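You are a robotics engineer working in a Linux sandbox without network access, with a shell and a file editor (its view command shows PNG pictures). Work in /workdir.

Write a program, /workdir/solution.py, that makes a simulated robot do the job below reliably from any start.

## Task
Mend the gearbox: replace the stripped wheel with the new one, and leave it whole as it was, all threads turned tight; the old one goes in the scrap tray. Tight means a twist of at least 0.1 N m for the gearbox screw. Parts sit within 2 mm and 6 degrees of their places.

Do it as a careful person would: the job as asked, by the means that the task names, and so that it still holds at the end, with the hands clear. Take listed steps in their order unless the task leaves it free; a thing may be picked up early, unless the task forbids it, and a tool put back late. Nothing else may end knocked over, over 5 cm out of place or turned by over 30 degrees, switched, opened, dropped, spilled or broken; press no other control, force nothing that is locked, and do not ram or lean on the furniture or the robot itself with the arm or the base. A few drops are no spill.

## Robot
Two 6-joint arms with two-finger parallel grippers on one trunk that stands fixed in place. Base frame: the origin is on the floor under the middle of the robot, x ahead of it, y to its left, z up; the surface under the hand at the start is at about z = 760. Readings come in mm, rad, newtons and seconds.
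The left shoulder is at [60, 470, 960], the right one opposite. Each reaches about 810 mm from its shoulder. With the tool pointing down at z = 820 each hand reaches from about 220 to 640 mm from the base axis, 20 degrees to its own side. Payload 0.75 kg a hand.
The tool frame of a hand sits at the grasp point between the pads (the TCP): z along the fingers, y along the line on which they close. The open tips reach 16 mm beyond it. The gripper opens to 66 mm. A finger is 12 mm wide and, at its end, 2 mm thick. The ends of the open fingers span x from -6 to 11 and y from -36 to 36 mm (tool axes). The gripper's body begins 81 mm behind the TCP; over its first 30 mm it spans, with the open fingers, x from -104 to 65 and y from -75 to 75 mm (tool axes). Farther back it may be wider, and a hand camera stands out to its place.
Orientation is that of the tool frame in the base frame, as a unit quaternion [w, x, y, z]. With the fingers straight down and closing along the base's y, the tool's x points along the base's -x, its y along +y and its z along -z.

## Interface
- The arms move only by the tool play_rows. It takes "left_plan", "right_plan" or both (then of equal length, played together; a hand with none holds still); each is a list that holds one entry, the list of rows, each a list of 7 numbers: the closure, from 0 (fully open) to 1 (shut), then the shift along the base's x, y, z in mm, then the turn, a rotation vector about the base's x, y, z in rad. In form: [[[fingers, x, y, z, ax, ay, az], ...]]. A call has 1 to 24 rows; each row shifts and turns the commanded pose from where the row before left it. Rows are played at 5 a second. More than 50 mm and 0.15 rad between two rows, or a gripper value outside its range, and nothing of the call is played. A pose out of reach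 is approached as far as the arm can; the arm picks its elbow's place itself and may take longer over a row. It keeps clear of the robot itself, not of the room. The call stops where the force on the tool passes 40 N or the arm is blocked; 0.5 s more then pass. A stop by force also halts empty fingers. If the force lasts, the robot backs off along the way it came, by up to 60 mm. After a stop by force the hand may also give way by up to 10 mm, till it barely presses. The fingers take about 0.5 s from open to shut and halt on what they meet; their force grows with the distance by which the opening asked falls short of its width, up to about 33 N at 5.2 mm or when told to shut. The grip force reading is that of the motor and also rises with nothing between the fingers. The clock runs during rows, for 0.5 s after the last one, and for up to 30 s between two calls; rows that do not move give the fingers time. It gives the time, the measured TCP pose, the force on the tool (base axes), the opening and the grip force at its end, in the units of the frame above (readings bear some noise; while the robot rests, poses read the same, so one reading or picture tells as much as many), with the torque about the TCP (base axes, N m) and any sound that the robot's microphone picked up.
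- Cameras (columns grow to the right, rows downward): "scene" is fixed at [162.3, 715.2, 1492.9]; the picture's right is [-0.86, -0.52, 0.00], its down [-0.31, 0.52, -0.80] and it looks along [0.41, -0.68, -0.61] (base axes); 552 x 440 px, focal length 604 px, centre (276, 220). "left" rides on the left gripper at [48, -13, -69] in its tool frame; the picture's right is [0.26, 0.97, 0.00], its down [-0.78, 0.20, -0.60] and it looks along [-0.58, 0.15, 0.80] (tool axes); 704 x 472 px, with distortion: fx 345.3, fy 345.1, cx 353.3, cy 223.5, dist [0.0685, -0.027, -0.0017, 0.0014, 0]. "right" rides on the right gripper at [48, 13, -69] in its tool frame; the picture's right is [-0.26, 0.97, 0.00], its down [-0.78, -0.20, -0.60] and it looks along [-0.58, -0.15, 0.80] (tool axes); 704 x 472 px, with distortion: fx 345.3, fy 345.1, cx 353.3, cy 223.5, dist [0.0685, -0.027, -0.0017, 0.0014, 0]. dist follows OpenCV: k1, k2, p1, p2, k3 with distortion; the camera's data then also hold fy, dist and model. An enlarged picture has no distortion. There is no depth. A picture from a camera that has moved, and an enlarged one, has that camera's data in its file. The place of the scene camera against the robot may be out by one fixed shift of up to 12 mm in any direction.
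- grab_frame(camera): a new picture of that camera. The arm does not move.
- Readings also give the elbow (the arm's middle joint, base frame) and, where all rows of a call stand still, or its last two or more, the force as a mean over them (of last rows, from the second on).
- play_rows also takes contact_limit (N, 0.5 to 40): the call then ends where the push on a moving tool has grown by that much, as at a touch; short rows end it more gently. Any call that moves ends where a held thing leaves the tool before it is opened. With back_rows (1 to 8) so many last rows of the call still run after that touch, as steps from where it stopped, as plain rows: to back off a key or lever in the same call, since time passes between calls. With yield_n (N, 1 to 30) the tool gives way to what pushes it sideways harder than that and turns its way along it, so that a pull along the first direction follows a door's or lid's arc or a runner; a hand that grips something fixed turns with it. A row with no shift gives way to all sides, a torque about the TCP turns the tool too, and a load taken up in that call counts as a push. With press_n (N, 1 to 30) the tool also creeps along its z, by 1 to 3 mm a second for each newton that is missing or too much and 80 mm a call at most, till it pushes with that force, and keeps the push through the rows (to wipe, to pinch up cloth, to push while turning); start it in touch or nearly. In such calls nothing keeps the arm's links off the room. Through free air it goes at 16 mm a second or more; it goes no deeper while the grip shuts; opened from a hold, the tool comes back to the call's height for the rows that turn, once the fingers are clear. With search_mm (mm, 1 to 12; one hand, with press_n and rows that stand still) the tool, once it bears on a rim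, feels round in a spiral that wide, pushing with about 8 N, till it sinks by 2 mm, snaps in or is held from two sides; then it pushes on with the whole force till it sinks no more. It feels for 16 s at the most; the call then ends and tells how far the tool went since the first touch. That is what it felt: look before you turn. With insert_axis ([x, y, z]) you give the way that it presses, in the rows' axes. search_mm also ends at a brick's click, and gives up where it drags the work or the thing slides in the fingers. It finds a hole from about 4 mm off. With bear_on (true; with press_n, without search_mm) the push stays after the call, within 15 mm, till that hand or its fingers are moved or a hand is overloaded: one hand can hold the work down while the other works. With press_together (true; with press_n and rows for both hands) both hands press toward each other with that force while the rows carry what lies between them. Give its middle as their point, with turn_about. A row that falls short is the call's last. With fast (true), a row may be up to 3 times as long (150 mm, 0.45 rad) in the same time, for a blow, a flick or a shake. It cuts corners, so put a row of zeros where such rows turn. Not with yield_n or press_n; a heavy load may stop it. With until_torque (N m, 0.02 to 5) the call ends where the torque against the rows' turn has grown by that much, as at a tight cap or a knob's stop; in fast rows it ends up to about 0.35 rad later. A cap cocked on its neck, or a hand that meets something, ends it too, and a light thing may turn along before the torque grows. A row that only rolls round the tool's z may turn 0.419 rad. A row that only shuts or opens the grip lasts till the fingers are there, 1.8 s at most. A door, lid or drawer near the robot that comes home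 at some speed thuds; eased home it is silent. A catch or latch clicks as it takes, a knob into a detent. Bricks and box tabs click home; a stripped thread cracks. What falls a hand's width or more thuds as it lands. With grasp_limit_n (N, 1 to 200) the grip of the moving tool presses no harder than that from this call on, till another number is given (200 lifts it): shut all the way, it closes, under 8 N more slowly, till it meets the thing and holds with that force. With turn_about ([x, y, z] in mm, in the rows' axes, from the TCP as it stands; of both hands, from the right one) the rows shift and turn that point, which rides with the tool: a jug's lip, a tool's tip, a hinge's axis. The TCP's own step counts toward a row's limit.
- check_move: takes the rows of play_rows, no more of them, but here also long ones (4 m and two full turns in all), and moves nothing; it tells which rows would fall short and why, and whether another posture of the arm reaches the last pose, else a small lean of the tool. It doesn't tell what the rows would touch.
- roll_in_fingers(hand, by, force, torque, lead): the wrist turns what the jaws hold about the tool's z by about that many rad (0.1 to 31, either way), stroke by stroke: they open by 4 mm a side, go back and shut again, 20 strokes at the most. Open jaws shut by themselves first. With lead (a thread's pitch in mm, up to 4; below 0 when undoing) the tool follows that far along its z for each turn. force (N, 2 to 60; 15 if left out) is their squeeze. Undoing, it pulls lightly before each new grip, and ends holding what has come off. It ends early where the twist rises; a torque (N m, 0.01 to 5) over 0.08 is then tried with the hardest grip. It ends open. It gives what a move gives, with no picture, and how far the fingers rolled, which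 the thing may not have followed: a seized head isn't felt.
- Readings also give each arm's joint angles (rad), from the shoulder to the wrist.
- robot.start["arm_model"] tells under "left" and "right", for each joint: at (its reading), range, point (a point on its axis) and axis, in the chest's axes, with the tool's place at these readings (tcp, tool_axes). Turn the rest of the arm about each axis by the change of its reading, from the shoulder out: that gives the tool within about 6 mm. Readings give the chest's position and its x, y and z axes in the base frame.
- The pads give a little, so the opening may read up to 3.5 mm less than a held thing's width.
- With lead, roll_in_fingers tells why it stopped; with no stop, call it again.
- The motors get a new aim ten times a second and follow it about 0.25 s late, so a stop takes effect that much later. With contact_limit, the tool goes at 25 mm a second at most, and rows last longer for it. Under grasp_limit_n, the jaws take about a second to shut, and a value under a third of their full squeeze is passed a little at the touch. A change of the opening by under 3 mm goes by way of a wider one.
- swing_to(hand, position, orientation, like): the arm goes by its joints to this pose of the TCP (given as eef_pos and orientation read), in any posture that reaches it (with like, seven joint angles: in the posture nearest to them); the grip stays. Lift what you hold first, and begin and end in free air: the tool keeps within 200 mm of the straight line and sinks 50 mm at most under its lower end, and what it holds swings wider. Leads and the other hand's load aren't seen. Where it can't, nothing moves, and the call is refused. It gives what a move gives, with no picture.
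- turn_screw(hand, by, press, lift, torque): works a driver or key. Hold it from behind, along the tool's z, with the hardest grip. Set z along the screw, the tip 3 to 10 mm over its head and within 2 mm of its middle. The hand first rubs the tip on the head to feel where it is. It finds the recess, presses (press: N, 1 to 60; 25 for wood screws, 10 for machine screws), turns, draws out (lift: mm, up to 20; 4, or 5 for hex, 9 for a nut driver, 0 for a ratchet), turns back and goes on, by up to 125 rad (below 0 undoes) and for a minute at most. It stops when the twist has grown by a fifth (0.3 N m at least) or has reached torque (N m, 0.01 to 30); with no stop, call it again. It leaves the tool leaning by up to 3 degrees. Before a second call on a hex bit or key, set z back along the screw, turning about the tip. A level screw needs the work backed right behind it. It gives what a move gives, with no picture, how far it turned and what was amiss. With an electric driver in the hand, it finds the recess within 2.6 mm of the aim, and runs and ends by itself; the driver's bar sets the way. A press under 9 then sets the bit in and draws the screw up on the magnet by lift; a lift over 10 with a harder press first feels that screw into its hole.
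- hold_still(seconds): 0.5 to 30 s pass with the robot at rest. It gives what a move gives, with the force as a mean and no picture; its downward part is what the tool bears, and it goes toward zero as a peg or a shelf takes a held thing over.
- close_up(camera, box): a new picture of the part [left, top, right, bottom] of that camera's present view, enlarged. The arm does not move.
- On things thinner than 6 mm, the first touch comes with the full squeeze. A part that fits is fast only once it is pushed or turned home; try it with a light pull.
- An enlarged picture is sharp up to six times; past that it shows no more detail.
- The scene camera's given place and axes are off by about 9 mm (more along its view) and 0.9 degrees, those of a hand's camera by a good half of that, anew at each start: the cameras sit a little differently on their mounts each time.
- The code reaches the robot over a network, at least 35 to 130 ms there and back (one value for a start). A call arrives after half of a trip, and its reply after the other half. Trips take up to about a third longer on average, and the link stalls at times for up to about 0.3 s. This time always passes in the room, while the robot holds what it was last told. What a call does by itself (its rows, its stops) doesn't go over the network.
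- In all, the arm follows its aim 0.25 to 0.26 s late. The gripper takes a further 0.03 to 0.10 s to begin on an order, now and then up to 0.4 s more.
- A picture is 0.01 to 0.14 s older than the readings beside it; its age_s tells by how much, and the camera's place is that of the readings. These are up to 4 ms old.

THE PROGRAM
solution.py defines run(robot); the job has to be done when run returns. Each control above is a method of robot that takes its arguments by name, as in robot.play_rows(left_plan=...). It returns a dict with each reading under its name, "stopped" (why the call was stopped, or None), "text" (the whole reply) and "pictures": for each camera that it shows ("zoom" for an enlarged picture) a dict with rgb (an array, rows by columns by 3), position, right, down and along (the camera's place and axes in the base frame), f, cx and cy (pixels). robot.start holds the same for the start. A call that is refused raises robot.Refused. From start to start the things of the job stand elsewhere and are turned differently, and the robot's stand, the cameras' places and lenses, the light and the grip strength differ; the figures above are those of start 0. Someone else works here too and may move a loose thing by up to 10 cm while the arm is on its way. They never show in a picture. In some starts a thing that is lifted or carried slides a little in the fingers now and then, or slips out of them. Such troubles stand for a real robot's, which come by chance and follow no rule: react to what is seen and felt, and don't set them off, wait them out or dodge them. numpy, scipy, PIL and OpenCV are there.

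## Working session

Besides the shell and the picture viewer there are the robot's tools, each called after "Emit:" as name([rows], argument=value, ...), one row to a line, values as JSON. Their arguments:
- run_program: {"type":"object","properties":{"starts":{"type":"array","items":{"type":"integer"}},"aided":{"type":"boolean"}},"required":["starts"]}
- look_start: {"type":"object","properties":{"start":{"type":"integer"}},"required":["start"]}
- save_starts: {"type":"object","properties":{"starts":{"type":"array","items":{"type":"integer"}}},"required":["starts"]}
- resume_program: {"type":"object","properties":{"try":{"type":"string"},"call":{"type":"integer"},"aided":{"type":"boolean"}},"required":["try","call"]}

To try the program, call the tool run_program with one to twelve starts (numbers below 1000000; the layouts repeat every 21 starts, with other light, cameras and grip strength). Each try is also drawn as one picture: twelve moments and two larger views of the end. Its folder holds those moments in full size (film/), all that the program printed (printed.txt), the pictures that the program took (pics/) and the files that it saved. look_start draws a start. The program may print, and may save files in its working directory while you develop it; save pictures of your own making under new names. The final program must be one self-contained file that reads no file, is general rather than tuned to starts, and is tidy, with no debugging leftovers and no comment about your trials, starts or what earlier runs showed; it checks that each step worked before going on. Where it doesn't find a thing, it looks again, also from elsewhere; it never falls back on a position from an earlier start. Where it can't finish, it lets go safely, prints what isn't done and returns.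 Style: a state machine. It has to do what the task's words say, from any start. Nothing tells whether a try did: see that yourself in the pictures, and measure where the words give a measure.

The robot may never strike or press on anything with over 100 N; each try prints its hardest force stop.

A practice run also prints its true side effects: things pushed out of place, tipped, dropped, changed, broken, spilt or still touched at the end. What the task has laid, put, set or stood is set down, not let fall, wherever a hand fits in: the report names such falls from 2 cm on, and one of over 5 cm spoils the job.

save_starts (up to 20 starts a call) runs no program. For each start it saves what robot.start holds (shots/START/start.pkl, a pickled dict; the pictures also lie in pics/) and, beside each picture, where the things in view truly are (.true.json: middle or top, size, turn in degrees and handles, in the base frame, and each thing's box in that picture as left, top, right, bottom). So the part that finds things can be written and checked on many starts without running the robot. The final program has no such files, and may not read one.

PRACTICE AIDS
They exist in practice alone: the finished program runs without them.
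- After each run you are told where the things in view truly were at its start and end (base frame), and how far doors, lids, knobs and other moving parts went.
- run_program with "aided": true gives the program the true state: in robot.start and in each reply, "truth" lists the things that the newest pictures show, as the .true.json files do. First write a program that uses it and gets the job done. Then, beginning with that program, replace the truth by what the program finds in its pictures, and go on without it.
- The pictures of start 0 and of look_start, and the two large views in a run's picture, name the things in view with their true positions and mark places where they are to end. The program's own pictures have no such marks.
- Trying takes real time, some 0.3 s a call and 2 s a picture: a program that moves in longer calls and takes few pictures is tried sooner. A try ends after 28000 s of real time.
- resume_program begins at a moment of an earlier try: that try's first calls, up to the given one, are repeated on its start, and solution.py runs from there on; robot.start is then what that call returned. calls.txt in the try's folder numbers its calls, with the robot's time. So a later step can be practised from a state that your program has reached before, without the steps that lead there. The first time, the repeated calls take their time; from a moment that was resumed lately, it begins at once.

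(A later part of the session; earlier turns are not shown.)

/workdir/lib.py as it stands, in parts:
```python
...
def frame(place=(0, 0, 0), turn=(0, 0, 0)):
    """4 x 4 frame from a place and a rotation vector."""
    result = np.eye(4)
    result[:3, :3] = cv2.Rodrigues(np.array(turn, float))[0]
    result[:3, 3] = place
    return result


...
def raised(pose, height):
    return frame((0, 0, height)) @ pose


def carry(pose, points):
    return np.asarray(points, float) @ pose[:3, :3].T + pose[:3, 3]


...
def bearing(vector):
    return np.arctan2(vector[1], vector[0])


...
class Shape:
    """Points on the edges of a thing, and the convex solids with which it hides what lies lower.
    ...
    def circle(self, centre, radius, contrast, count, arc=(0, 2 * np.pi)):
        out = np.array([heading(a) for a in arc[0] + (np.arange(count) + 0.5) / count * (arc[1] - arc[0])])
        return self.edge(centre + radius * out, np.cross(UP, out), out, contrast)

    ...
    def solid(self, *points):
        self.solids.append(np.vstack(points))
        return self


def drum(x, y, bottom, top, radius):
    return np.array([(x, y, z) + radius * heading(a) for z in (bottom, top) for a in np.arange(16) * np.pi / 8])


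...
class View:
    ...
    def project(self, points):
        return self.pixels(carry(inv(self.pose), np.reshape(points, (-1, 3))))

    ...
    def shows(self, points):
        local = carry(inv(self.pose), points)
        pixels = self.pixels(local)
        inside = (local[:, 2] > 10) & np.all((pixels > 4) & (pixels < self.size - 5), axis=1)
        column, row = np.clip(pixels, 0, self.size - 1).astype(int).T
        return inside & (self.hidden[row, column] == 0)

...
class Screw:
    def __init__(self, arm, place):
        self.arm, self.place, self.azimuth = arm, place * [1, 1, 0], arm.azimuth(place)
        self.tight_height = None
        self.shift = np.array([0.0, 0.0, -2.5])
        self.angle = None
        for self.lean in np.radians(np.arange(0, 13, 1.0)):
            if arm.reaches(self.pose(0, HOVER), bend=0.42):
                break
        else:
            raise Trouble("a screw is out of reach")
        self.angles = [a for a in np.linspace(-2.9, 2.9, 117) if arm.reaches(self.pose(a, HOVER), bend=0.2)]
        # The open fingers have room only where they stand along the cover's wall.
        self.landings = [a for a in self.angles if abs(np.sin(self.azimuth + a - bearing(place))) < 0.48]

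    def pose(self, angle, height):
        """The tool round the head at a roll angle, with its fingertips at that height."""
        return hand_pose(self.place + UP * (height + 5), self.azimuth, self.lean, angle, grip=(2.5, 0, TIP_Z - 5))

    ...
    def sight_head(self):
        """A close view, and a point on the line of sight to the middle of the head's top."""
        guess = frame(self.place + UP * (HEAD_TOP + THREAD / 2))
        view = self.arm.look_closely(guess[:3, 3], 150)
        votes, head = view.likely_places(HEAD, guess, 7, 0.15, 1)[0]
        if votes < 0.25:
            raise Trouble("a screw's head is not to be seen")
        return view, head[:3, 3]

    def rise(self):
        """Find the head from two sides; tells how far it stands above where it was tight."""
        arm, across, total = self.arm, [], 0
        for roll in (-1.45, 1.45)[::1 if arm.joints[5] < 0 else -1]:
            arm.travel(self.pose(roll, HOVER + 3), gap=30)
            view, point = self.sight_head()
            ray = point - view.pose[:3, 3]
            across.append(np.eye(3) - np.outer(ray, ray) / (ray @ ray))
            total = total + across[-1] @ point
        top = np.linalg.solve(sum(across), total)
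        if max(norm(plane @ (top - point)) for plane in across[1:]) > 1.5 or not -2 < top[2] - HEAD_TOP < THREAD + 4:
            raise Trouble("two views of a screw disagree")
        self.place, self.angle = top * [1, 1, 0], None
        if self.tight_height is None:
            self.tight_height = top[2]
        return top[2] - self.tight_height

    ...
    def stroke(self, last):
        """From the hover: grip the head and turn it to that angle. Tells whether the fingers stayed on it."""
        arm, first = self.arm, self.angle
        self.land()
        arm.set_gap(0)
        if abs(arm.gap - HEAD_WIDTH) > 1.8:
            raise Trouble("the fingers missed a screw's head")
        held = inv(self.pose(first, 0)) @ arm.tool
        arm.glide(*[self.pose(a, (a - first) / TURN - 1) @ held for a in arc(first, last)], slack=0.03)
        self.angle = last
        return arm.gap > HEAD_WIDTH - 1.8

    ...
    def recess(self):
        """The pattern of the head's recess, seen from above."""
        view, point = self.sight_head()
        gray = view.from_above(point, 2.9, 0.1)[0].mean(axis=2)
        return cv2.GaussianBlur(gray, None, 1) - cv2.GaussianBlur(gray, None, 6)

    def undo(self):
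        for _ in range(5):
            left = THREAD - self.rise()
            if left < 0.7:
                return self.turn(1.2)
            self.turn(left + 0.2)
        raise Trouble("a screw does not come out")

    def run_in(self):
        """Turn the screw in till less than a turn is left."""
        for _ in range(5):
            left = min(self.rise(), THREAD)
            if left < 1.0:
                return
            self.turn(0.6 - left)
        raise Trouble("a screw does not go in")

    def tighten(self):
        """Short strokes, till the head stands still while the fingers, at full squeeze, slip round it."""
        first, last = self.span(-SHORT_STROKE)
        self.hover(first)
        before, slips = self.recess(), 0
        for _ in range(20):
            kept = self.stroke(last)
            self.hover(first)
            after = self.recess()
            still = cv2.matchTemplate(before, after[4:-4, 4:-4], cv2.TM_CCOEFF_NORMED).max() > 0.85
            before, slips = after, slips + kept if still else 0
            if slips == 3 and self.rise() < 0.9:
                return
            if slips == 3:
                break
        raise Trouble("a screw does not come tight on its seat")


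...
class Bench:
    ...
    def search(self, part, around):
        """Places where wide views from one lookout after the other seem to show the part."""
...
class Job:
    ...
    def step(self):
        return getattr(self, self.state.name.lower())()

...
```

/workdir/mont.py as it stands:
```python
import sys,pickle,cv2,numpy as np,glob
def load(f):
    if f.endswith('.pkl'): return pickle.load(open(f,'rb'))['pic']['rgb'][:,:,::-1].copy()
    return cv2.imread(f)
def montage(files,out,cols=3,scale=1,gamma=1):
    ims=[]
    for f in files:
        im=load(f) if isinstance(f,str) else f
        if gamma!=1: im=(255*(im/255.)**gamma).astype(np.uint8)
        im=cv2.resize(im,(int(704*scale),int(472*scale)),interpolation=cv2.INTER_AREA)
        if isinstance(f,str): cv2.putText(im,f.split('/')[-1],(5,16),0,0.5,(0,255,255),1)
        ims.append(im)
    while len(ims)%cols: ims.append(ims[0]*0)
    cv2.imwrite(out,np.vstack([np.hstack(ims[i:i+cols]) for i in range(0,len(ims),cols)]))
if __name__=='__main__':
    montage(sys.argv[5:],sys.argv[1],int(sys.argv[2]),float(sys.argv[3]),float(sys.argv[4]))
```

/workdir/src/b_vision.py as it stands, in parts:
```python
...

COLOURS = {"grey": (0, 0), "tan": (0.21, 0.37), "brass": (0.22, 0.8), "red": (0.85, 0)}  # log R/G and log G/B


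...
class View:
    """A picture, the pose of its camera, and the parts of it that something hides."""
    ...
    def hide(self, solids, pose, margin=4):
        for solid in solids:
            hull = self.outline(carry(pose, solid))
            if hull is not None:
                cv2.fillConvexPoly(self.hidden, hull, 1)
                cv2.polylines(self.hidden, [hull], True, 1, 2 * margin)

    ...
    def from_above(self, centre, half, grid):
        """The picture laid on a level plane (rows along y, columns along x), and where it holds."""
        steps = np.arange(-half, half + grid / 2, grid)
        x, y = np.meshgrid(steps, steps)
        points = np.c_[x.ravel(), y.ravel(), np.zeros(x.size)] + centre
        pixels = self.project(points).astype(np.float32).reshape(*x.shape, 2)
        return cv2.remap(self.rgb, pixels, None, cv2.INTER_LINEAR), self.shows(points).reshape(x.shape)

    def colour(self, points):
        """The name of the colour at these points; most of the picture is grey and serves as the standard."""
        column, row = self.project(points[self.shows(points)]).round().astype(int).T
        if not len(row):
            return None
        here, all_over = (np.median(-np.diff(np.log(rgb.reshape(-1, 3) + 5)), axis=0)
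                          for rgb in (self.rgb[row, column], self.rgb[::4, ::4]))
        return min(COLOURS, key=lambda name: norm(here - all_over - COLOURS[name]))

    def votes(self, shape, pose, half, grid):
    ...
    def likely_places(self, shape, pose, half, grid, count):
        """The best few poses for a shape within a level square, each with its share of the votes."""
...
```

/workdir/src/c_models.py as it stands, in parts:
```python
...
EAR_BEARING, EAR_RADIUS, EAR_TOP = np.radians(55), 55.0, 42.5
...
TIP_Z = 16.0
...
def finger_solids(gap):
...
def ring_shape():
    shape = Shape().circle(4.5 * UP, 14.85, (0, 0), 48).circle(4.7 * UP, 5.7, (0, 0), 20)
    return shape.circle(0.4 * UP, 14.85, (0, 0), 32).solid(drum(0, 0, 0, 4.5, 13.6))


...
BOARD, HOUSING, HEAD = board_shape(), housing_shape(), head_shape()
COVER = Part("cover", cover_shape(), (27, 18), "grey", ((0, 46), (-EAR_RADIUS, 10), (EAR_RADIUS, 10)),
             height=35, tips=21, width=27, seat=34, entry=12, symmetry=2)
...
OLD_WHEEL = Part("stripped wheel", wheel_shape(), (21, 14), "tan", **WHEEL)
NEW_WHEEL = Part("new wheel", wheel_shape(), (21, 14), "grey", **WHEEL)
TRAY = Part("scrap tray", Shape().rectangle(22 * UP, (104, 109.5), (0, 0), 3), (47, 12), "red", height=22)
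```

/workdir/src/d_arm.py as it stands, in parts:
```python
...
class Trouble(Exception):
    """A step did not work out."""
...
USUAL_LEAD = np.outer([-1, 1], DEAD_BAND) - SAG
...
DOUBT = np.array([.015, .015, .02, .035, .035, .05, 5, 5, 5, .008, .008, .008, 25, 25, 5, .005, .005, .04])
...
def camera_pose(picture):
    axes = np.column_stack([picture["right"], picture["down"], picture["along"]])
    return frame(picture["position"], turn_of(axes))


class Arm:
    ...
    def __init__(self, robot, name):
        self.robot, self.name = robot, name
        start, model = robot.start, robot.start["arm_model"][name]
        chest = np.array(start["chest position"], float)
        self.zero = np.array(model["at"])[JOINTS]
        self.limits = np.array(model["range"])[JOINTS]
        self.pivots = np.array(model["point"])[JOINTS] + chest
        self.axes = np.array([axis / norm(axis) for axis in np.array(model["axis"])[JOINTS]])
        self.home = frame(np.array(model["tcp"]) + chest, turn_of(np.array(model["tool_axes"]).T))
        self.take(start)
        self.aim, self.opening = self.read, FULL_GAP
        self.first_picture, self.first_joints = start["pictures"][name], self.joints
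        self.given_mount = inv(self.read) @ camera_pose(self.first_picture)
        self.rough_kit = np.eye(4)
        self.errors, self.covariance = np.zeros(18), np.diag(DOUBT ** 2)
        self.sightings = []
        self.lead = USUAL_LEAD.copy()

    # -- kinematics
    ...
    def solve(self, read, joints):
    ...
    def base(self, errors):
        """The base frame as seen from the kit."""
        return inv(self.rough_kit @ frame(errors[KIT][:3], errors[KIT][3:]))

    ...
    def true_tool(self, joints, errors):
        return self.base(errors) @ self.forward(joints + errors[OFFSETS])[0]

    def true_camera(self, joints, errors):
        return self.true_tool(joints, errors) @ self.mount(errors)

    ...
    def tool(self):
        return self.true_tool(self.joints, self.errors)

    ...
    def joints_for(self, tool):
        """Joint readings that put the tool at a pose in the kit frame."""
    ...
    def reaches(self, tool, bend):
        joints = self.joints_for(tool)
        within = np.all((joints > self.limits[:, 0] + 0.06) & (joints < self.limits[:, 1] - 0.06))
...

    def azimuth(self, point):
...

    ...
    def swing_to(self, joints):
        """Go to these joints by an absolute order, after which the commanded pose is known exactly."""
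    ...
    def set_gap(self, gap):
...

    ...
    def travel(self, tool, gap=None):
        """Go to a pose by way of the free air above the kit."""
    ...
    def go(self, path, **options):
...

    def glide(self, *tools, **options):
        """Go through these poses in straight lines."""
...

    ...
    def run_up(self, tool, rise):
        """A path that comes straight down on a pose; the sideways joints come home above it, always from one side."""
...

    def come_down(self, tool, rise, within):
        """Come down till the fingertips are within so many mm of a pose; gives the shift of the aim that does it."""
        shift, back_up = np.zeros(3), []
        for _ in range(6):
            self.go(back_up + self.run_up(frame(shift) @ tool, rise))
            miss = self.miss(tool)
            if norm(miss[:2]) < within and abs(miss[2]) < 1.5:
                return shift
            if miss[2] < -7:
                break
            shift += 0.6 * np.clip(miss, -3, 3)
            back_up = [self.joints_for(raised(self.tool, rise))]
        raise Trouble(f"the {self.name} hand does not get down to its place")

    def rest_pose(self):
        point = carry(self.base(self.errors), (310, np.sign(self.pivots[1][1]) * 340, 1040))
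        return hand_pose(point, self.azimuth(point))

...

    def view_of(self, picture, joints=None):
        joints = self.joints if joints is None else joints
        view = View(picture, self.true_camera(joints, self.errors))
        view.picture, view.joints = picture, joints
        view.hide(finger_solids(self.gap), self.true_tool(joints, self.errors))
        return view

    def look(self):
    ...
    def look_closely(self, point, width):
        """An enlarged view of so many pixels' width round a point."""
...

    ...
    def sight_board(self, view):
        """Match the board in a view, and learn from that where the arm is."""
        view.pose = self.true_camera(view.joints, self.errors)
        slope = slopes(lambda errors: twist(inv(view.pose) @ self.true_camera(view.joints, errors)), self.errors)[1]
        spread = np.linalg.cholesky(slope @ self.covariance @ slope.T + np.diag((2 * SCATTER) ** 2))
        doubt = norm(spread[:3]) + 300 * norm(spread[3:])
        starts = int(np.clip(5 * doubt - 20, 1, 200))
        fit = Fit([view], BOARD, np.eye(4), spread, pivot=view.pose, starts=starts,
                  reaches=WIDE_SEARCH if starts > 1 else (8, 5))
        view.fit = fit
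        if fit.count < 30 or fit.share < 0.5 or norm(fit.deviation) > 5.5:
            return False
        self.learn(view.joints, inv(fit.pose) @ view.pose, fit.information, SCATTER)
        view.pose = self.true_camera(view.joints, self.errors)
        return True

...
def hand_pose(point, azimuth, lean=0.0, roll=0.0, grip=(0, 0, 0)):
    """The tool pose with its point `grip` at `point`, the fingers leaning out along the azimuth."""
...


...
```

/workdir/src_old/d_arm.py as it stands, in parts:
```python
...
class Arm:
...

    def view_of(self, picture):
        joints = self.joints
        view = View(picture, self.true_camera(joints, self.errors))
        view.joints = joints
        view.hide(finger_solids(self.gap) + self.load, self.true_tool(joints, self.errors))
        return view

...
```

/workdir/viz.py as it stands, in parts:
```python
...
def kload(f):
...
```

View /workdir/v/m.png

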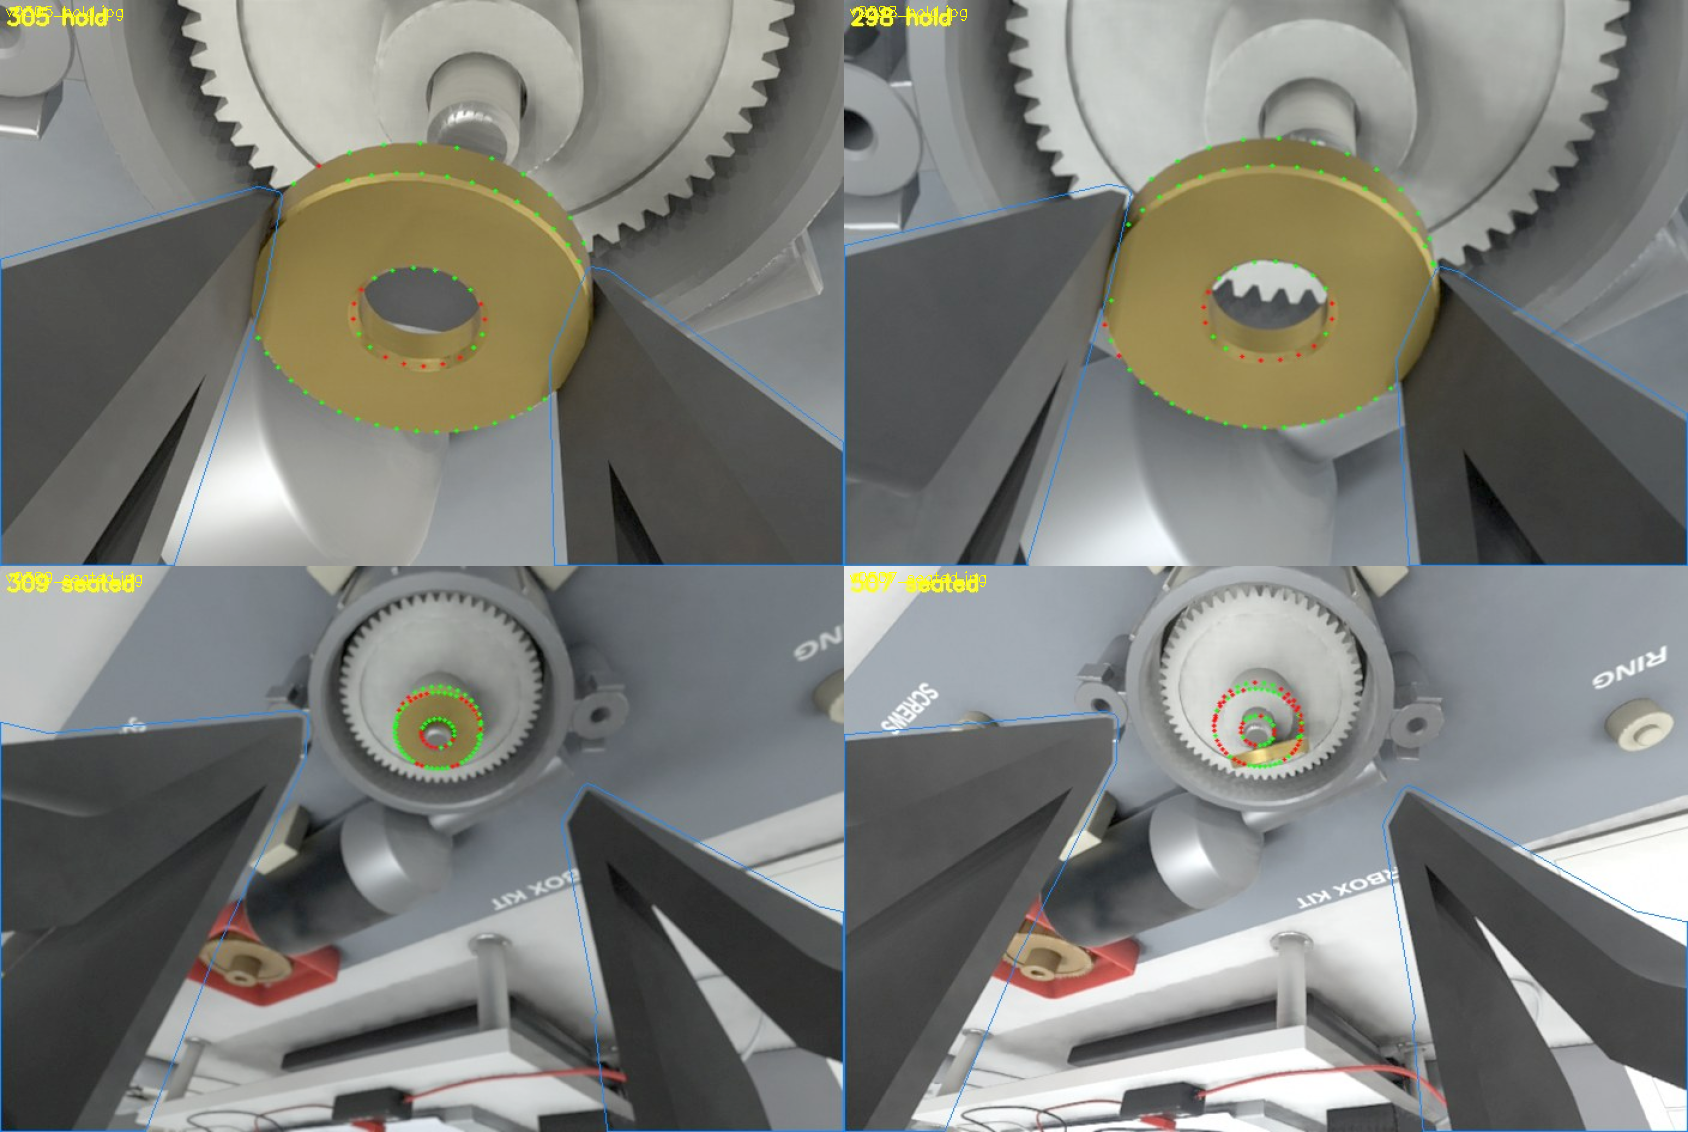

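```bash
cd /workdir; cat meas.py | head -40; cat > m11.py <<'E'
from meas import *
import re
def T(run,n,tag):
    for l in open(f'runs/{run}/dev.txt'):
        if l.startswith(f'[{n} ') and tag in l:
            m=re.search(r'T\((-?\d+),(-?\d+),(-?\d+) y-?\d+ t(\d+)',l); p=re.search(r'\((-?[\d.]+),(-?[\d.]+),(-?[\d.]+) y',l)
            if m and p: return np.array(m.groups(),float),np.array(p.groups(),float)
    return None,None
def ring(r,rh=5.7,lo=.4,extra=False):
    s=Shape().circle(4.5*UP,r,(0,0),48).circle(lo*UP,r,(0,0),32).solid(drum(0,0,0,4.5,13.6))
    return s.circle(4.7*UP,rh,(0,0),20)
models={'old':ring(14.85),'15':ring(15.0),'15h':ring(15.0,5.3,.5),'15.1':ring(15.1,5.3,.5)}
res={}
for f in sorted(glob.glob('runs/03[68]*/k*.pkl')):
    run,n,tag=re.match(r'runs/(.*)/k(\d+)_(.*).pkl',f).groups()
    if tag=='head': continue
    v=kload(f)
    if v.part!='thrust ring': continue
    t,p=T(run,int(n),tag)
    if t is None or t[3]>3 or norm(t[:3]-p)>4: continue
    out=v.pose[:3,3]-p; out=-out[:2]/norm(out[:2])
    for name,sh in models.items():
        fit=Fit([v],sh,frame(p),[2,2,3,.01,.01,.01],reaches=(3,2))
        e=fit.pose[:3,3]-t[:3]
        res.setdefault((tag,name),[]).append([e[:2]@out,np.cross(out,e[:2]),e[2],fit.share])
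for k,v in sorted(res.items()): print(k,len(v),np.mean(v,axis=0).round(2),np.std(v,axis=0).round(2))
E
python3 m11.py 2>&1 | grep -v Warn
```

```text
from viz import *
import glob
def fit_circle(views,c,r,contrast=(0,0),arc=(0,2*np.pi),reaches=(6,4,3,2,1.5),fixz=False,n=120,verbose=True,name='',fixxy=False):
    p=np.r_[c,r].astype(float)
    for reach in reaches:
        A=[];b=[];W=[]
        for v in views:
            sh=Shape().circle(p[:3],p[3],contrast,n,arc); ch=v.shows(sh.points)
            if ch.sum()<3: continue
            z=np.sqrt(v.focal[0]/345)
            P,nn,off,w=v.edge_offsets(sh,np.eye(4),ch,reach*z)
            base=v.project(P); J=[]
            for d in (np.eye(3)[0],np.eye(3)[1],np.eye(3)[2],sh.out[ch]):
                J.append(((v.project(P+0.01*d)-base)*nn).sum(1)/0.01)
            A.append(np.array(J).T/z); b.append(off/z); W.append(w)
        A=np.vstack(A);b=np.concatenate(b);W=np.concatenate(W); d=np.zeros(4); left=b
        for wd in (reach/2,reach/3,reach/4,reach/4):
            g=W/(1+(left/wd)**2)**2
            d=np.linalg.solve(A.T*g@A+np.diag([1e6*fixxy+1e-3,1e6*fixxy+1e-3,1e6*fixz+1e-3,1e-3]),A.T*g@b); left=b-A@d
        p+=d
    if verbose: print(name,p,'inl %.2f'%np.mean(np.abs(left)<0.6),len(left))
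    return p
  res.setdefault((tag,name),[]).append([e[:2]@out,np.cross(out,e[:2]),e[2],fit.share])
('hold', '15') 20 [-0.2   0.02  0.01  0.81] [0.59 0.32 0.44 0.07]
('hold', '15.1') 20 [-0.09  0.01 -0.24  0.73] [0.59 0.32 0.49 0.06]
('hold', '15h') 20 [-0.33  0.01  0.09  0.74] [0.55 0.32 0.49 0.07]
('hold', 'old') 20 [-0.75  0.02  0.64  0.82] [0.6  0.31 0.42 0.06]
('seated', '15') 8 [-0.32 -0.02  0.06  0.7 ] [0.19 0.26 0.27 0.03]
('seated', '15.1') 8 [ 0.07  0.   -0.51  0.61] [0.2  0.26 0.28 0.04]
('seated', '15h') 8 [-0.25 -0.02  0.05  0.63] [0.32 0.28 0.37 0.05]
('seated', 'old') 8 [-0.96 -0.03  1.1   0.71] [0.2  0.27 0.27 0.03]
('spot', '15') 21 [ 0.17  0.14 -0.7   0.85] [0.54 0.29 0.63 0.09]
('spot', '15.1') 21 [ 0.56  0.1  -1.41  0.78] [0.54 0.28 0.68 0.1 ]
('spot', '15h') 21 [ 0.12  0.11 -0.6   0.78] [0.54 0.28 0.62 0.09]
('spot', 'old') 21 [-0.5   0.14  0.56  0.85] [0.54 0.29 0.54 0.09]
```

```bash
cd /workdir; cat > m12.py <<'E'
from meas import *
import re
def T(run,n,tag):
    for l in open(f'runs/{run}/dev.txt'):
        if l.startswith(f'[{n} ') and tag in l:
            m=re.search(r'T\((-?\d+),(-?\d+),(-?\d+) y-?\d+ t(\d+)',l); p=re.search(r'\((-?[\d.]+),(-?[\d.]+),(-?[\d.]+) y(-?[\d.]+)',l)
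            if m and p: return np.array(m.groups(),float),np.array(p.groups(),float)
    return None,None
res={}
knob=Shape().circle(35.3*UP,12.3,(0,0),32)
for f in sorted(glob.glob('runs/036*/k*.pkl')):
    run,n,tag=re.match(r'runs/(.*)/k(\d+)_(.*).pkl',f).groups()
    if tag=='head': continue
    v=kload(f)
    t,p=T(run,int(n),tag)
    if t is None or v.part=='thrust ring': continue
    if v.part=='cover':
        fit=Fit([v],COVER.shape,frame(p[:3],UP*np.radians(p[3])),[.5,.5,.5,.01,.01,.01],reaches=(3,2))
        k=Fit([v],knob,fit.pose,[.3,.3,.3,.001,.001,.001],reaches=(3,2))
        print(run,n,tag,p,t,'share %.2f knob %d %.2f'%(fit.share,k.count,k.share),k.step[:3].round(1))
    if t[3]>3 or norm(t[:3]-p[:3])>4: continue
    out=v.pose[:3,3]-p[:3]; out=-out[:2]/norm(out[:2]); e=p[:3]-t[:3]
    res.setdefault((v.part,tag),[]).append([e[:2]@out,out[0]*e[1]-out[1]*e[0],e[2]])
for k,v in sorted(res.items()): print(k,len(v),np.mean(v,axis=0).round(2),np.std(v,axis=0).round(2))
E
python3 m12.py;  python3 mont.py v/m.png 2 1.1 0.8 runs/036_start35/v0439_spot.jpg runs/036_start35/v0188_spot.jpg runs/036_start0/v0324_hold.jpg runs/036_start0/v0316_spot.jpg
```

```text
036_start0 0040 spot [ 0.3 -0.1 34.  54.4] [ 0.  0. 34.  0.] share 0.77 knob 28 0.88 [ 0.1  0.  -0. ]
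036_start0 0185 spot [ 0.9 -0.7 34.1 54.5] [ 1. -1. 34.  0.] share 0.70 knob 27 0.84 [ 0.2  0.1 -0.1]
036_start0 0193 hold [-33.6 131.6  74.7  54.8] [-34. 132.  74.   0.] share 0.73 knob 23 0.88 [ 0.1 -0.   0. ]
036_start0 0202 spot [-35.7 130.6   0.1  54.9] [-35. 130.   0.   0.] share 0.77 knob 20 0.62 [0. 0. 0.]
036_start0 0312 seated [ 0.2  0.3 32.4 54.7] [-35. 130.   0.   0.] share 0.51 knob 9 0.28 [ 0.2 -0.  -0. ]
036_start0 0316 spot [-35.7 130.5   0.1  54.8] [-35. 130.   0.   0.] share 0.80 knob 21 0.66 [ 0.   0.1 -0.1]
036_start0 0324 hold [-1.3  1.9 71.2 54.2] [ 0.  1. 69.  2.] share 0.65 knob 18 0.69 [-0.1 -0.1  0. ]
036_start0 0335 seated [ 0.7  0.1 34.  54.7] [ 1.  0. 34.  0.] share 0.72 knob 26 0.81 [ 0.2  0.1 -0. ]
036_start16 0040 spot [ 0.1  0.5 34.1 54.8] [ 0.  0. 34.  0.] share 0.79 knob 26 0.81 [ 0.   0.1 -0.1]
036_start2 0040 spot [-0.3 -0.  34.  55.3] [ 0.  0. 34.  0.] share 0.73 knob 21 0.66 [ 0.1 -0.   0. ]
036_start26 0043 spot [ 0.1  0.7 33.9 54.8] [ 0.  0. 34.  0.] share 0.84 knob 30 0.94 [ 0.  0. -0.]
036_start26 0183 spot [ 1.7  0.7 35.1 54. ] [ 1.  1. 34.  0.] share 0.79 knob 28 0.88 [ 0.1 -0.   0. ]
036_start26 0191 hold [-33.3 132.4  74.4  55.2] [-34. 132.  73.   1.] share 0.82 knob 22 0.85 [0. 0. 0.]
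036_start26 0201 spot [-34.3 128.7   0.   54.5] [-33. 128.   0.   0.] share 0.84 knob 27 0.84 [-0.   0.1 -0. ]
036_start26 0374 seated [-0.3  1.1 31.4 54.4] [-33. 128.   0.   0.] share 0.63 knob 13 0.41 [-0.   0.1 -0.1]
036_start26 0377 spot [-0.5  1.3 31.4 54.6] [-33. 128.   0.   0.] share 0.63 knob 10 0.31 [ 0.1  0.  -0. ]
036_start26 0386 seated [-0.2  1.  31.4 54.6] [-33. 128.   0.   0.] share 0.62 knob 13 0.41 [ 0.1  0.1 -0.1]
036_start26 0389 spot [ -0.4   0.9  31.1 145.8] [-33. 128.   0.   0.] share 0.55 knob 11 0.34 [ 0.   0.1 -0. ]
036_start26 0399 seated [-1.3  1.  30.6 55.5] [-33. 128.   0.   0.] share 0.51 knob 13 0.41 [ 0.  0. -0.]
036_start26 0402 spot [ -2.1   1.3  31.2 146.9] [-33. 128.   0.   0.] share 0.56 knob 15 0.47 [-0.1  0.   0.1]
036_start35 0040 spot [-0.2  0.3 34.1 54.9] [ 0.  0. 34.  0.] share 0.75 knob 28 0.88 [ 0.1  0.1 -0.1]
036_start35 0188 spot [ 0.1  1.2 34.1 54.7] [ 0.  1. 34.  0.] share 0.74 knob 23 0.72 [ 0.   0.1 -0.1]
036_start35 0196 hold [-32.4 130.5  76.4  54.9] [-33. 130.  76.   0.] share 0.78 knob 18 0.72 [0.  0.1 0. ]
036_start35 0205 spot [-32.6 130.6   0.   54.7] [-32. 130.   0.   0.] share 0.85 knob 25 0.78 [ 0.1  0.1 -0.1]
036_start35 0436 seated [-1.1  0.7 31.5 54.9] [-32. 130.   0.   0.] share 0.60 knob 14 0.44 [-0.  0. -0.]
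036_start35 0439 spot [-1.2  0.8 31.6 54.9] [-32. 130.   0.   0.] share 0.67 knob 11 0.34 [-0.1  0.1 -0. ]
036_start35 0449 seated [-1.   0.7 31.6 54.9] [-32. 130.   0.   0.] share 0.59 knob 11 0.34 [ 0.  -0.1  0. ]
036_start35 0452 spot [-1.2  0.5 31.7 54.9] [-32. 130.   0.   0.] share 0.57 knob 13 0.41 [ 0.1 -0.1  0.1]
036_start39 0046 spot [-0.2  0.2 34.  54.7] [ 0.  0. 34.  0.] share 0.85 knob 26 0.81 [ 0.   0.1 -0.1]
036_start39 0211 spot [ 0.1 -1.2 33.8 54.8] [ 0. -2. 34.  0.] share 0.82 knob 31 0.97 [ 0.   0.1 -0. ]
036_start39 0219 hold [ 37.1 161.9  74.2 100.5] [ 37. 162.  73.   1.] share 0.64 knob 17 0.68 [ 0.  -0.  -0.1]
036_start39 0228 spot [ 36.9 159.5   0.6 100.2] [ 37. 160.   0.   0.] share 0.83 knob 27 0.84 [-0.   0.1 -0.1]
036_start39 0338 seated [ 1.  -0.9 30.9 54.5] [ 37. 160.   0.   0.] share 0.56 knob 11 0.34 [ 0.  0. -0.]
036_start39 0342 spot [ 36.4 160.1   0.3 100.1] [ 37. 160.   0.   0.] share 0.85 knob 27 0.84 [-0.  0. -0.]
036_start39 0350 hold [-2.8 -1.4 72.5 55.1] [-2. -2. 71.  1.] share 0.76 knob 20 0.80 [ 0. -0.  0.]
036_start39 0361 seated [ 0.8 -0.4 34.  54.6] [ 1. -1. 34.  0.] share 0.79 knob 26 0.81 [-0.  0.  0.]
('cover', 'hold') 6 [-0.23  0.2   1.23] [0.78 0.39 0.58]
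('cover', 'seated') 2 [-0.41  0.11  0.  ] [0.12 0.24 0.  ]
('cover', 'spot') 16 [-0.36  0.12  0.14] [0.5  0.29 0.3 ]
('new wheel', 'hold') 4 [-0.23  0.06 -0.07] [0.72 0.46 0.38]
('new wheel', 'seated') 4 [0.06 0.21 0.12] [0.2  0.27 0.15]
('new wheel', 'spot') 15 [ 0.4  -0.05 -0.25] [0.43 0.26 0.27]
('scrap tray', 'spot') 3 [ 1.91 -1.49  1.23] [0.5  0.38 0.79]
('stripped wheel', 'hold') 4 [ 0.5  -0.33 -0.22] [0.25 0.28 0.65]
('stripped wheel', 'spot') 8 [ 0.24  0.39 -0.36] [0.31 0.3  0.56]
```

View /workdir/v/m.png

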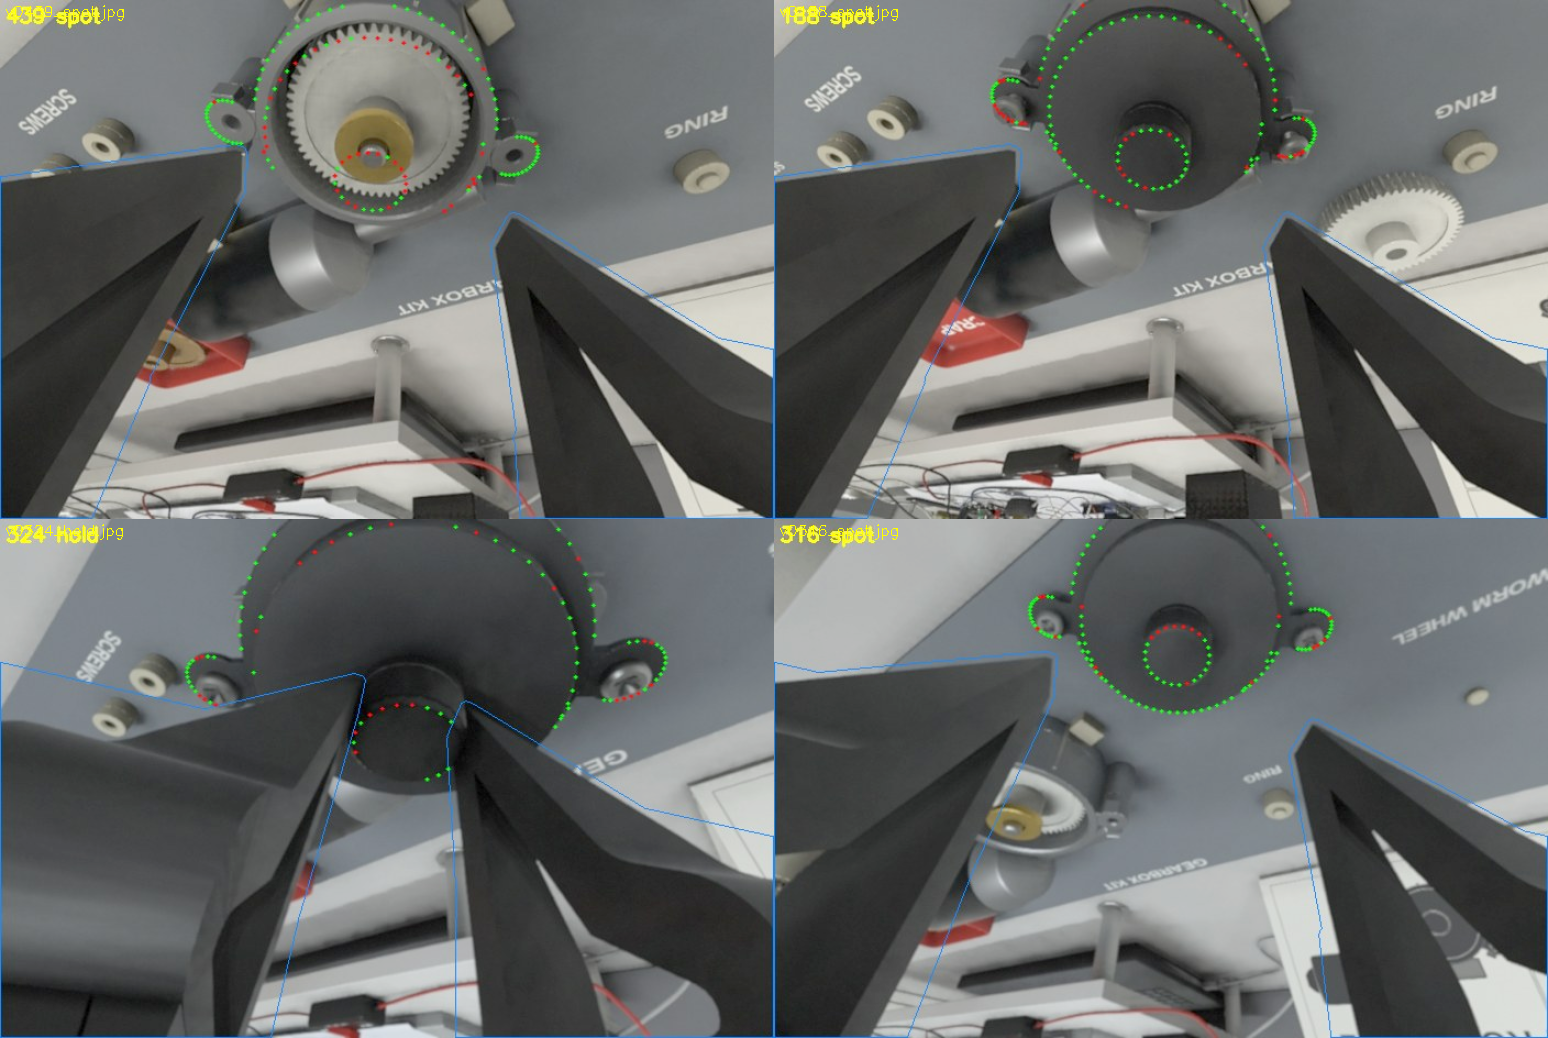

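```bash
cd /workdir; cat > m13.py <<'E'
from meas import *
import re
exec(open('m12.py').read().split('res={}')[0].split('import re')[1])
parts={p.name:p for p in (COVER,RING,OLD_WHEEL,NEW_WHEEL,TRAY)}
res={}
for f in sorted(glob.glob('runs/03[68]*/k*.pkl')):
    run,n,tag=re.match(r'runs/(.*)/k(\d+)_(.*).pkl',f).groups()
    if tag in('head','hold'): continue
    v=kload(f); t,p=T(run,int(n),tag)
    if t is None or t[3]>3: continue
    part=parts[v.part]; r,h=part.face; pts=carry(frame(p[:3]),drum(0,0,h,h,r))
    if not v.shows(pts).any(): continue
    c,r=v.project(pts[v.shows(pts)]).round().astype(int).T
    l=np.log(v.rgb+5); ch=np.median(-np.diff(l[r,c]),axis=0)-np.median(-np.diff(l[::4,::4].reshape(-1,3)),axis=0)
    g=np.log(v.gray+5); b=np.median(g[r,c])-np.median(g[v.hidden==0]); b2=np.median(g[r,c])-np.percentile(g,90)
    res.setdefault((v.part,bool(norm(t[:3]-p[:3])<5)),[]).append([*ch,b,b2])
for k,v in sorted(res.items()): print(k,len(v),np.min(v,axis=0).round(2),np.mean(v,axis=0).round(2),np.max(v,axis=0).round(2))
E
python3 m13.py
```

```text
('cover', False) 12 [-0.    0.03 -0.2  -0.84] [ 0.    0.04 -0.01 -0.64] [ 0.01  0.04  0.16 -0.46]
('cover', True) 18 [-0.02 -0.04 -0.96 -1.71] [-0.01 -0.02 -0.88 -1.6 ] [ 0.01  0.   -0.77 -1.43]
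('new wheel', False) 3 [ 0.04  0.02 -0.67 -1.4 ] [ 0.04  0.03 -0.6  -1.32] [ 0.05  0.04 -0.52 -1.27]
('new wheel', True) 18 [-0.01  0.03 -0.   -0.3 ] [ 0.01  0.04  0.5  -0.12] [0.01 0.05 0.75 0.05]
('scrap tray', True) 4 [ 1.18  0.08 -0.74 -1.23] [ 1.24  0.09 -0.63 -1.17] [ 1.35  0.1  -0.56 -1.09]
('stripped wheel', True) 8 [ 0.21  0.37 -0.44 -1.22] [ 0.23  0.4  -0.38 -1.04] [ 0.24  0.44 -0.27 -0.89]
('thrust ring', False) 7 [ 0.    0.04  0.38 -0.27] [ 0.01  0.04  0.42 -0.19] [ 0.01  0.05  0.48 -0.12]
('thrust ring', True) 29 [ 0.21  0.77 -0.32 -0.99] [ 0.22  0.79 -0.13 -0.8 ] [ 0.24  0.84  0.07 -0.63]
```

```bash
cd /workdir; rm -rf src_old2; cp -r src src_old2; python3 - <<'E'
import re
def sub(f,a,b):
    s=open(f).read(); assert s.count(a)==1,(f,a,s.count(a)); open(f,'w').write(s.replace(a,b))
# colours with brightness
sub('src/b_vision.py','''COLOURS = {"grey": (0, 0), "tan": (0.21, 0.37), "brass": (0.22, 0.8), "red": (0.85, 0)}  # log R/G and log G/B
''','''# Logarithms of red to green, of green to blue, and of the brightness against the picture's light parts.
COLOURS = {"light": (0, 0, -0.6), "dark": (0, 0, -1.6), "tan": (0.21, 0.37, -1.0), "brass": (0.22, 0.8, -0.8),
           "red": (0.85, 0, -1.2)}
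''')
sub('src/b_vision.py','''        return min(COLOURS, key=lambda name: norm(here - all_over - COLOURS[name]))
''','''        brightness = np.log((np.median(self.gray[row, column]) + 5) / (np.percentile(self.gray, 90) + 5))
        return min(COLOURS, key=lambda name: norm((np.r_[here - all_over, brightness] - COLOURS[name]) * (1, 1, 0.2)))
''')
sub('src/c_models.py','''    shape = Shape().circle(4.5 * UP, 14.85, (0, 0), 48).circle(4.7 * UP, 5.7, (0, 0), 20)
    return shape.circle(0.4 * UP, 14.85, (0, 0), 32)''','''    shape = Shape().circle(4.5 * UP, 15, (0, 0), 48).circle(4.7 * UP, 5.7, (0, 0), 20)
    return shape.circle(0.4 * UP, 15, (0, 0), 32)''')
sub('src/c_models.py','(27, 18), "grey"','(27, 18), "dark"')
sub('src/c_models.py','(21, 14), "grey"','(21, 14), "light"')
sub('src/d_arm.py','''        self.first_picture, self.first_joints = start["pictures"][name], self.joints
        self.given_mount = inv(self.read) @ camera_pose(self.first_picture)
        self.rough_kit = np.eye(4)
        self.errors, self.covariance = np.zeros(18), np.diag(DOUBT ** 2)
        self.sightings = []
        self.lead = USUAL_LEAD.copy()
''','''        self.first_picture = start["pictures"][name]
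        self.given_mount = inv(self.read) @ camera_pose(self.first_picture)
        self.lead = USUAL_LEAD.copy()
        self.forget()

    def forget(self):
        """Drop all that pictures have taught; till the kit is found, its frame is that of the base."""
        self.rough_kit = np.eye(4)
        self.errors, self.covariance = np.zeros(18), np.diag(DOUBT ** 2)
        self.sightings = []
''')
s=open('src/d_arm.py').read()
a=s.index('    def come_down('); b=s.index('    def rest_pose(')
s=s[:a]+'''    def is_at(self, tool, within):
        """Whether the fingertips are within so many mm of that pose, along each of the tool's axes."""
        return np.all(np.abs(self.miss(tool) @ tool[:3, :3]) < within)

    def come_down(self, tool, rise, within, shift=(0, 0, 0)):
        """Come down, if need be again and again, till the tool is at a pose; gives the shift of the aim that does it."""
        back_up = []
        for gain in (0.7, 0.6, 0.5, 0.4, 0.4, 0.3, 0.3, 0.3):
            self.go(back_up + self.run_up(frame(shift) @ tool, rise))
            miss = self.miss(tool)
            if self.is_at(tool, within):
                return shift + 0.3 * miss
            if miss[2] < -8:
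                break
            shift = np.clip(shift + gain * np.clip(miss, -3, 3), -6, 6)
            back_up = [self.joints_for(raised(self.tool, rise))]
        raise Trouble(f"the {self.name} hand does not get down to its place")

'''+s[b:]
s=s.replace('''        view.fit = fit
''','')
s=s.replace('''    def view_of(self, picture, joints=None):
        joints = self.joints if joints is None else joints
        view = View(picture, self.true_camera(joints, self.errors))
        view.picture, view.joints = picture, joints
        view.hide(finger_solids(self.gap), self.true_tool(joints, self.errors))
        return view
''','''    def view_of(self, picture):
        view = View(picture, self.true_camera(self.joints, self.errors))
        view.hide(finger_solids(self.gap), self.tool)
        return view
''')
s=s.replace('view.joints','self.joints').replace('"""Match the board in a view, and','"""Match the board in the present view, and')
open('src/d_arm.py','w').write(s)
E
cat > src/e_screws.py <<'E'


# ---------------------------------------------------------------- a screw, turned between the fingertips

TURN = 2 * np.pi
THREAD = 6.0  # mm that a screw travels from tight to free, one a turn
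HEAD_TOP, HEAD_WIDTH = 47.0, 9.7
HOVER = 61.0
WIDE, NARROW = 22.0, 14.5
SHORT_STROKE = 0.95


def arc(first, last):
    return np.linspace(first, last, int(abs(last - first) / 0.4) + 2)[1:]


class Screw:
    """One of the cover's screws. Once undone, it stays hanging in the cover's ear."""

    def __init__(self, arm, place):
        self.arm, self.place, self.azimuth = arm, place * [1, 1, 0], arm.azimuth(place)
        self.top, self.tight_top = HEAD_TOP, None
        self.shift = np.zeros(3)
        self.angle = None
        for self.lean in np.radians(np.arange(0, 13, 1.0)):
            if arm.reaches(self.pose(0, HOVER), bend=0.42):
                break
        else:
            raise Trouble("a screw is out of reach")
        # The fingers have room to open only where they stand along the cover's wall.
        self.angles = [a for a in np.linspace(-2.9, 2.9, 117)
                       if abs(np.sin(self.azimuth + a - bearing(place))) < 0.48
                       and arm.reaches(self.pose(a, HOVER), bend=0.2)]

    def pose(self, angle, height):
        """The tool round the head at a roll angle, with its fingertips at that height."""
        return hand_pose(self.place + UP * (height + 5), self.azimuth, self.lean, angle, grip=(2.5, 0, TIP_Z - 5))

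    def span(self, angle):
        """The angles at which to grip and to let go, for a stroke of that angle or as near it as can be."""
        return min(((first, last) for first in self.angles for last in self.angles),
                   key=lambda pair: abs(pair[1] - pair[0] - angle) + 0.01 * abs(sum(pair)))

    def sight_head(self):
        """A close view, and the middle of the head's top if it is as high as reckoned."""
        guess = frame(self.place + UP * self.top)
        view = self.arm.look_closely(guess[:3, 3], 150)
        votes, head = view.likely_places(HEAD, guess, 8, 0.15, 1)[0]
        if votes < 0.25:
            raise Trouble("a screw's head is not to be seen")
        return view, head[:3, 3]

    def rise(self):
        """Find the head from two sides; tells how far it stands above where it was tight."""
        arm, across, total = self.arm, [], 0
        for roll in (-1.45, 1.45)[::1 if arm.joints[5] < 0 else -1]:
            arm.travel(self.pose(roll, HOVER + 3), gap=30)
            view, point = self.sight_head()
            ray = point - view.pose[:3, 3]
            across.append(np.eye(3) - np.outer(ray, ray) / (ray @ ray))
            total = total + across[-1] @ point
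        top = np.linalg.solve(sum(across), total)
        if norm(across[-1] @ (top - point)) > 1.5 or not -2 < top[2] - HEAD_TOP < THREAD + 4:
            raise Trouble("two views of a screw disagree")
        self.place, self.top, self.angle = top * [1, 1, 0], top[2], None
        if self.tight_top is None:
            self.tight_top = self.top
        return self.top - self.tight_top

    def lift_off(self):
        """The path on which the fingers open wide and leave the head."""
        arm = self.arm
        return [WIDE, WIDE, arm.joints_for(raised(arm.tool, 8)), arm.joints_for(raised(arm.tool, 18))]

    def hover(self, angle):
        """Bring the open fingers over the head at that angle and see where it is now. Gives the pattern of its recess."""
        arm = self.arm
        if self.angle is None:
            arm.travel(self.pose(angle, HOVER), gap=WIDE)
        else:
            arm.go(self.lift_off() + [arm.joints_for(self.pose(a, HOVER)) for a in arc(self.angle, angle)])
        arm.swing_to(arm.joints)
        view, top = self.sight_head()
        if norm(top[:2] - self.place[:2]) > 4:
            raise Trouble("a screw is not where it was")
        self.place, self.angle = self.place + 0.7 * (top * [1, 1, 0] - self.place), angle
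        gray = view.from_above(top, 2.9, 0.1)[0].mean(axis=2)
        return cv2.GaussianBlur(gray, None, 1) - cv2.GaussianBlur(gray, None, 6)

    def grip(self):
        """Come down wide round the head, narrow the fingers, stand them on the cover's ear and shut them."""
        arm, target = self.arm, self.pose(self.angle, EAR_TOP)
        for depth in (2.5, 4, 4):
            self.shift = arm.come_down(raised(target, 4), 14, within=(2.2, 1.5, 2), shift=self.shift)
            arm.go([NARROW, arm.joints_for(raised(frame(self.shift) @ target, -depth))])
            if arm.is_at(target, within=(3, 2.5, 2.2)):
                arm.set_gap(0)
                if abs(arm.gap - HEAD_WIDTH) < 1.8:
                    return
            arm.go(self.lift_off())
        raise Trouble("the fingers get no hold of a screw's head")

    def stroke(self, last):
        """From the hover: grip the head and turn it to that angle. Tells whether the fingers stayed on it."""
        arm, first = self.arm, self.angle
        self.grip()
        held = inv(self.pose(first, 0)) @ arm.tool
        arm.glide(*[self.pose(a, (a - first) / TURN - 2.5) @ held for a in arc(first, last)], slack=0.03)
        self.top = np.clip(self.top + (last - first) / TURN, self.tight_top, self.tight_top + THREAD)
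        self.angle = last
        return arm.gap > HEAD_WIDTH - 1.8

    def turn(self, turns):
        """Turn by about so many turns, outward if above 0."""
        left = turns * TURN
        while left * np.sign(turns) > 1.2:
            first, last = self.span(left)
            self.hover(first)
            self.stroke(last)
            left -= last - first
        if self.angle is not None:
            self.arm.go(self.lift_off())

    def undo(self):
        for _ in range(4):
            left = THREAD - self.rise()
            if left < 1.8:
                return self.turn(max(left, 0) + 0.8)
            self.turn(left + 0.2)
        raise Trouble("a screw does not come out")

    def run_in(self):
        """Turn the screw in till about a turn or less is left."""
        for _ in range(4):
            left = min(self.rise(), THREAD)
            if left < 1.3:
                return
            self.turn(0.5 - left)
        raise Trouble("a screw does not go in")

    def tighten(self):
        """Short strokes, till the head stands still while the fingers, at full squeeze, slip round it."""
        first, last = self.span(-SHORT_STROKE)
        before, slips = self.hover(first), 0
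        for _ in range(24):
            kept = self.stroke(last)
            after = self.hover(first)
            still = cv2.matchTemplate(before, after[4:-4, 4:-4], cv2.TM_CCOEFF_NORMED).max() > 0.85
            before, slips = after, slips + kept if still else 0
            if slips == 3:
                break
        if slips < 3 or self.rise() > 1.5:
            raise Trouble("a screw does not come tight on its seat")
E
```

```text
(no output)
```

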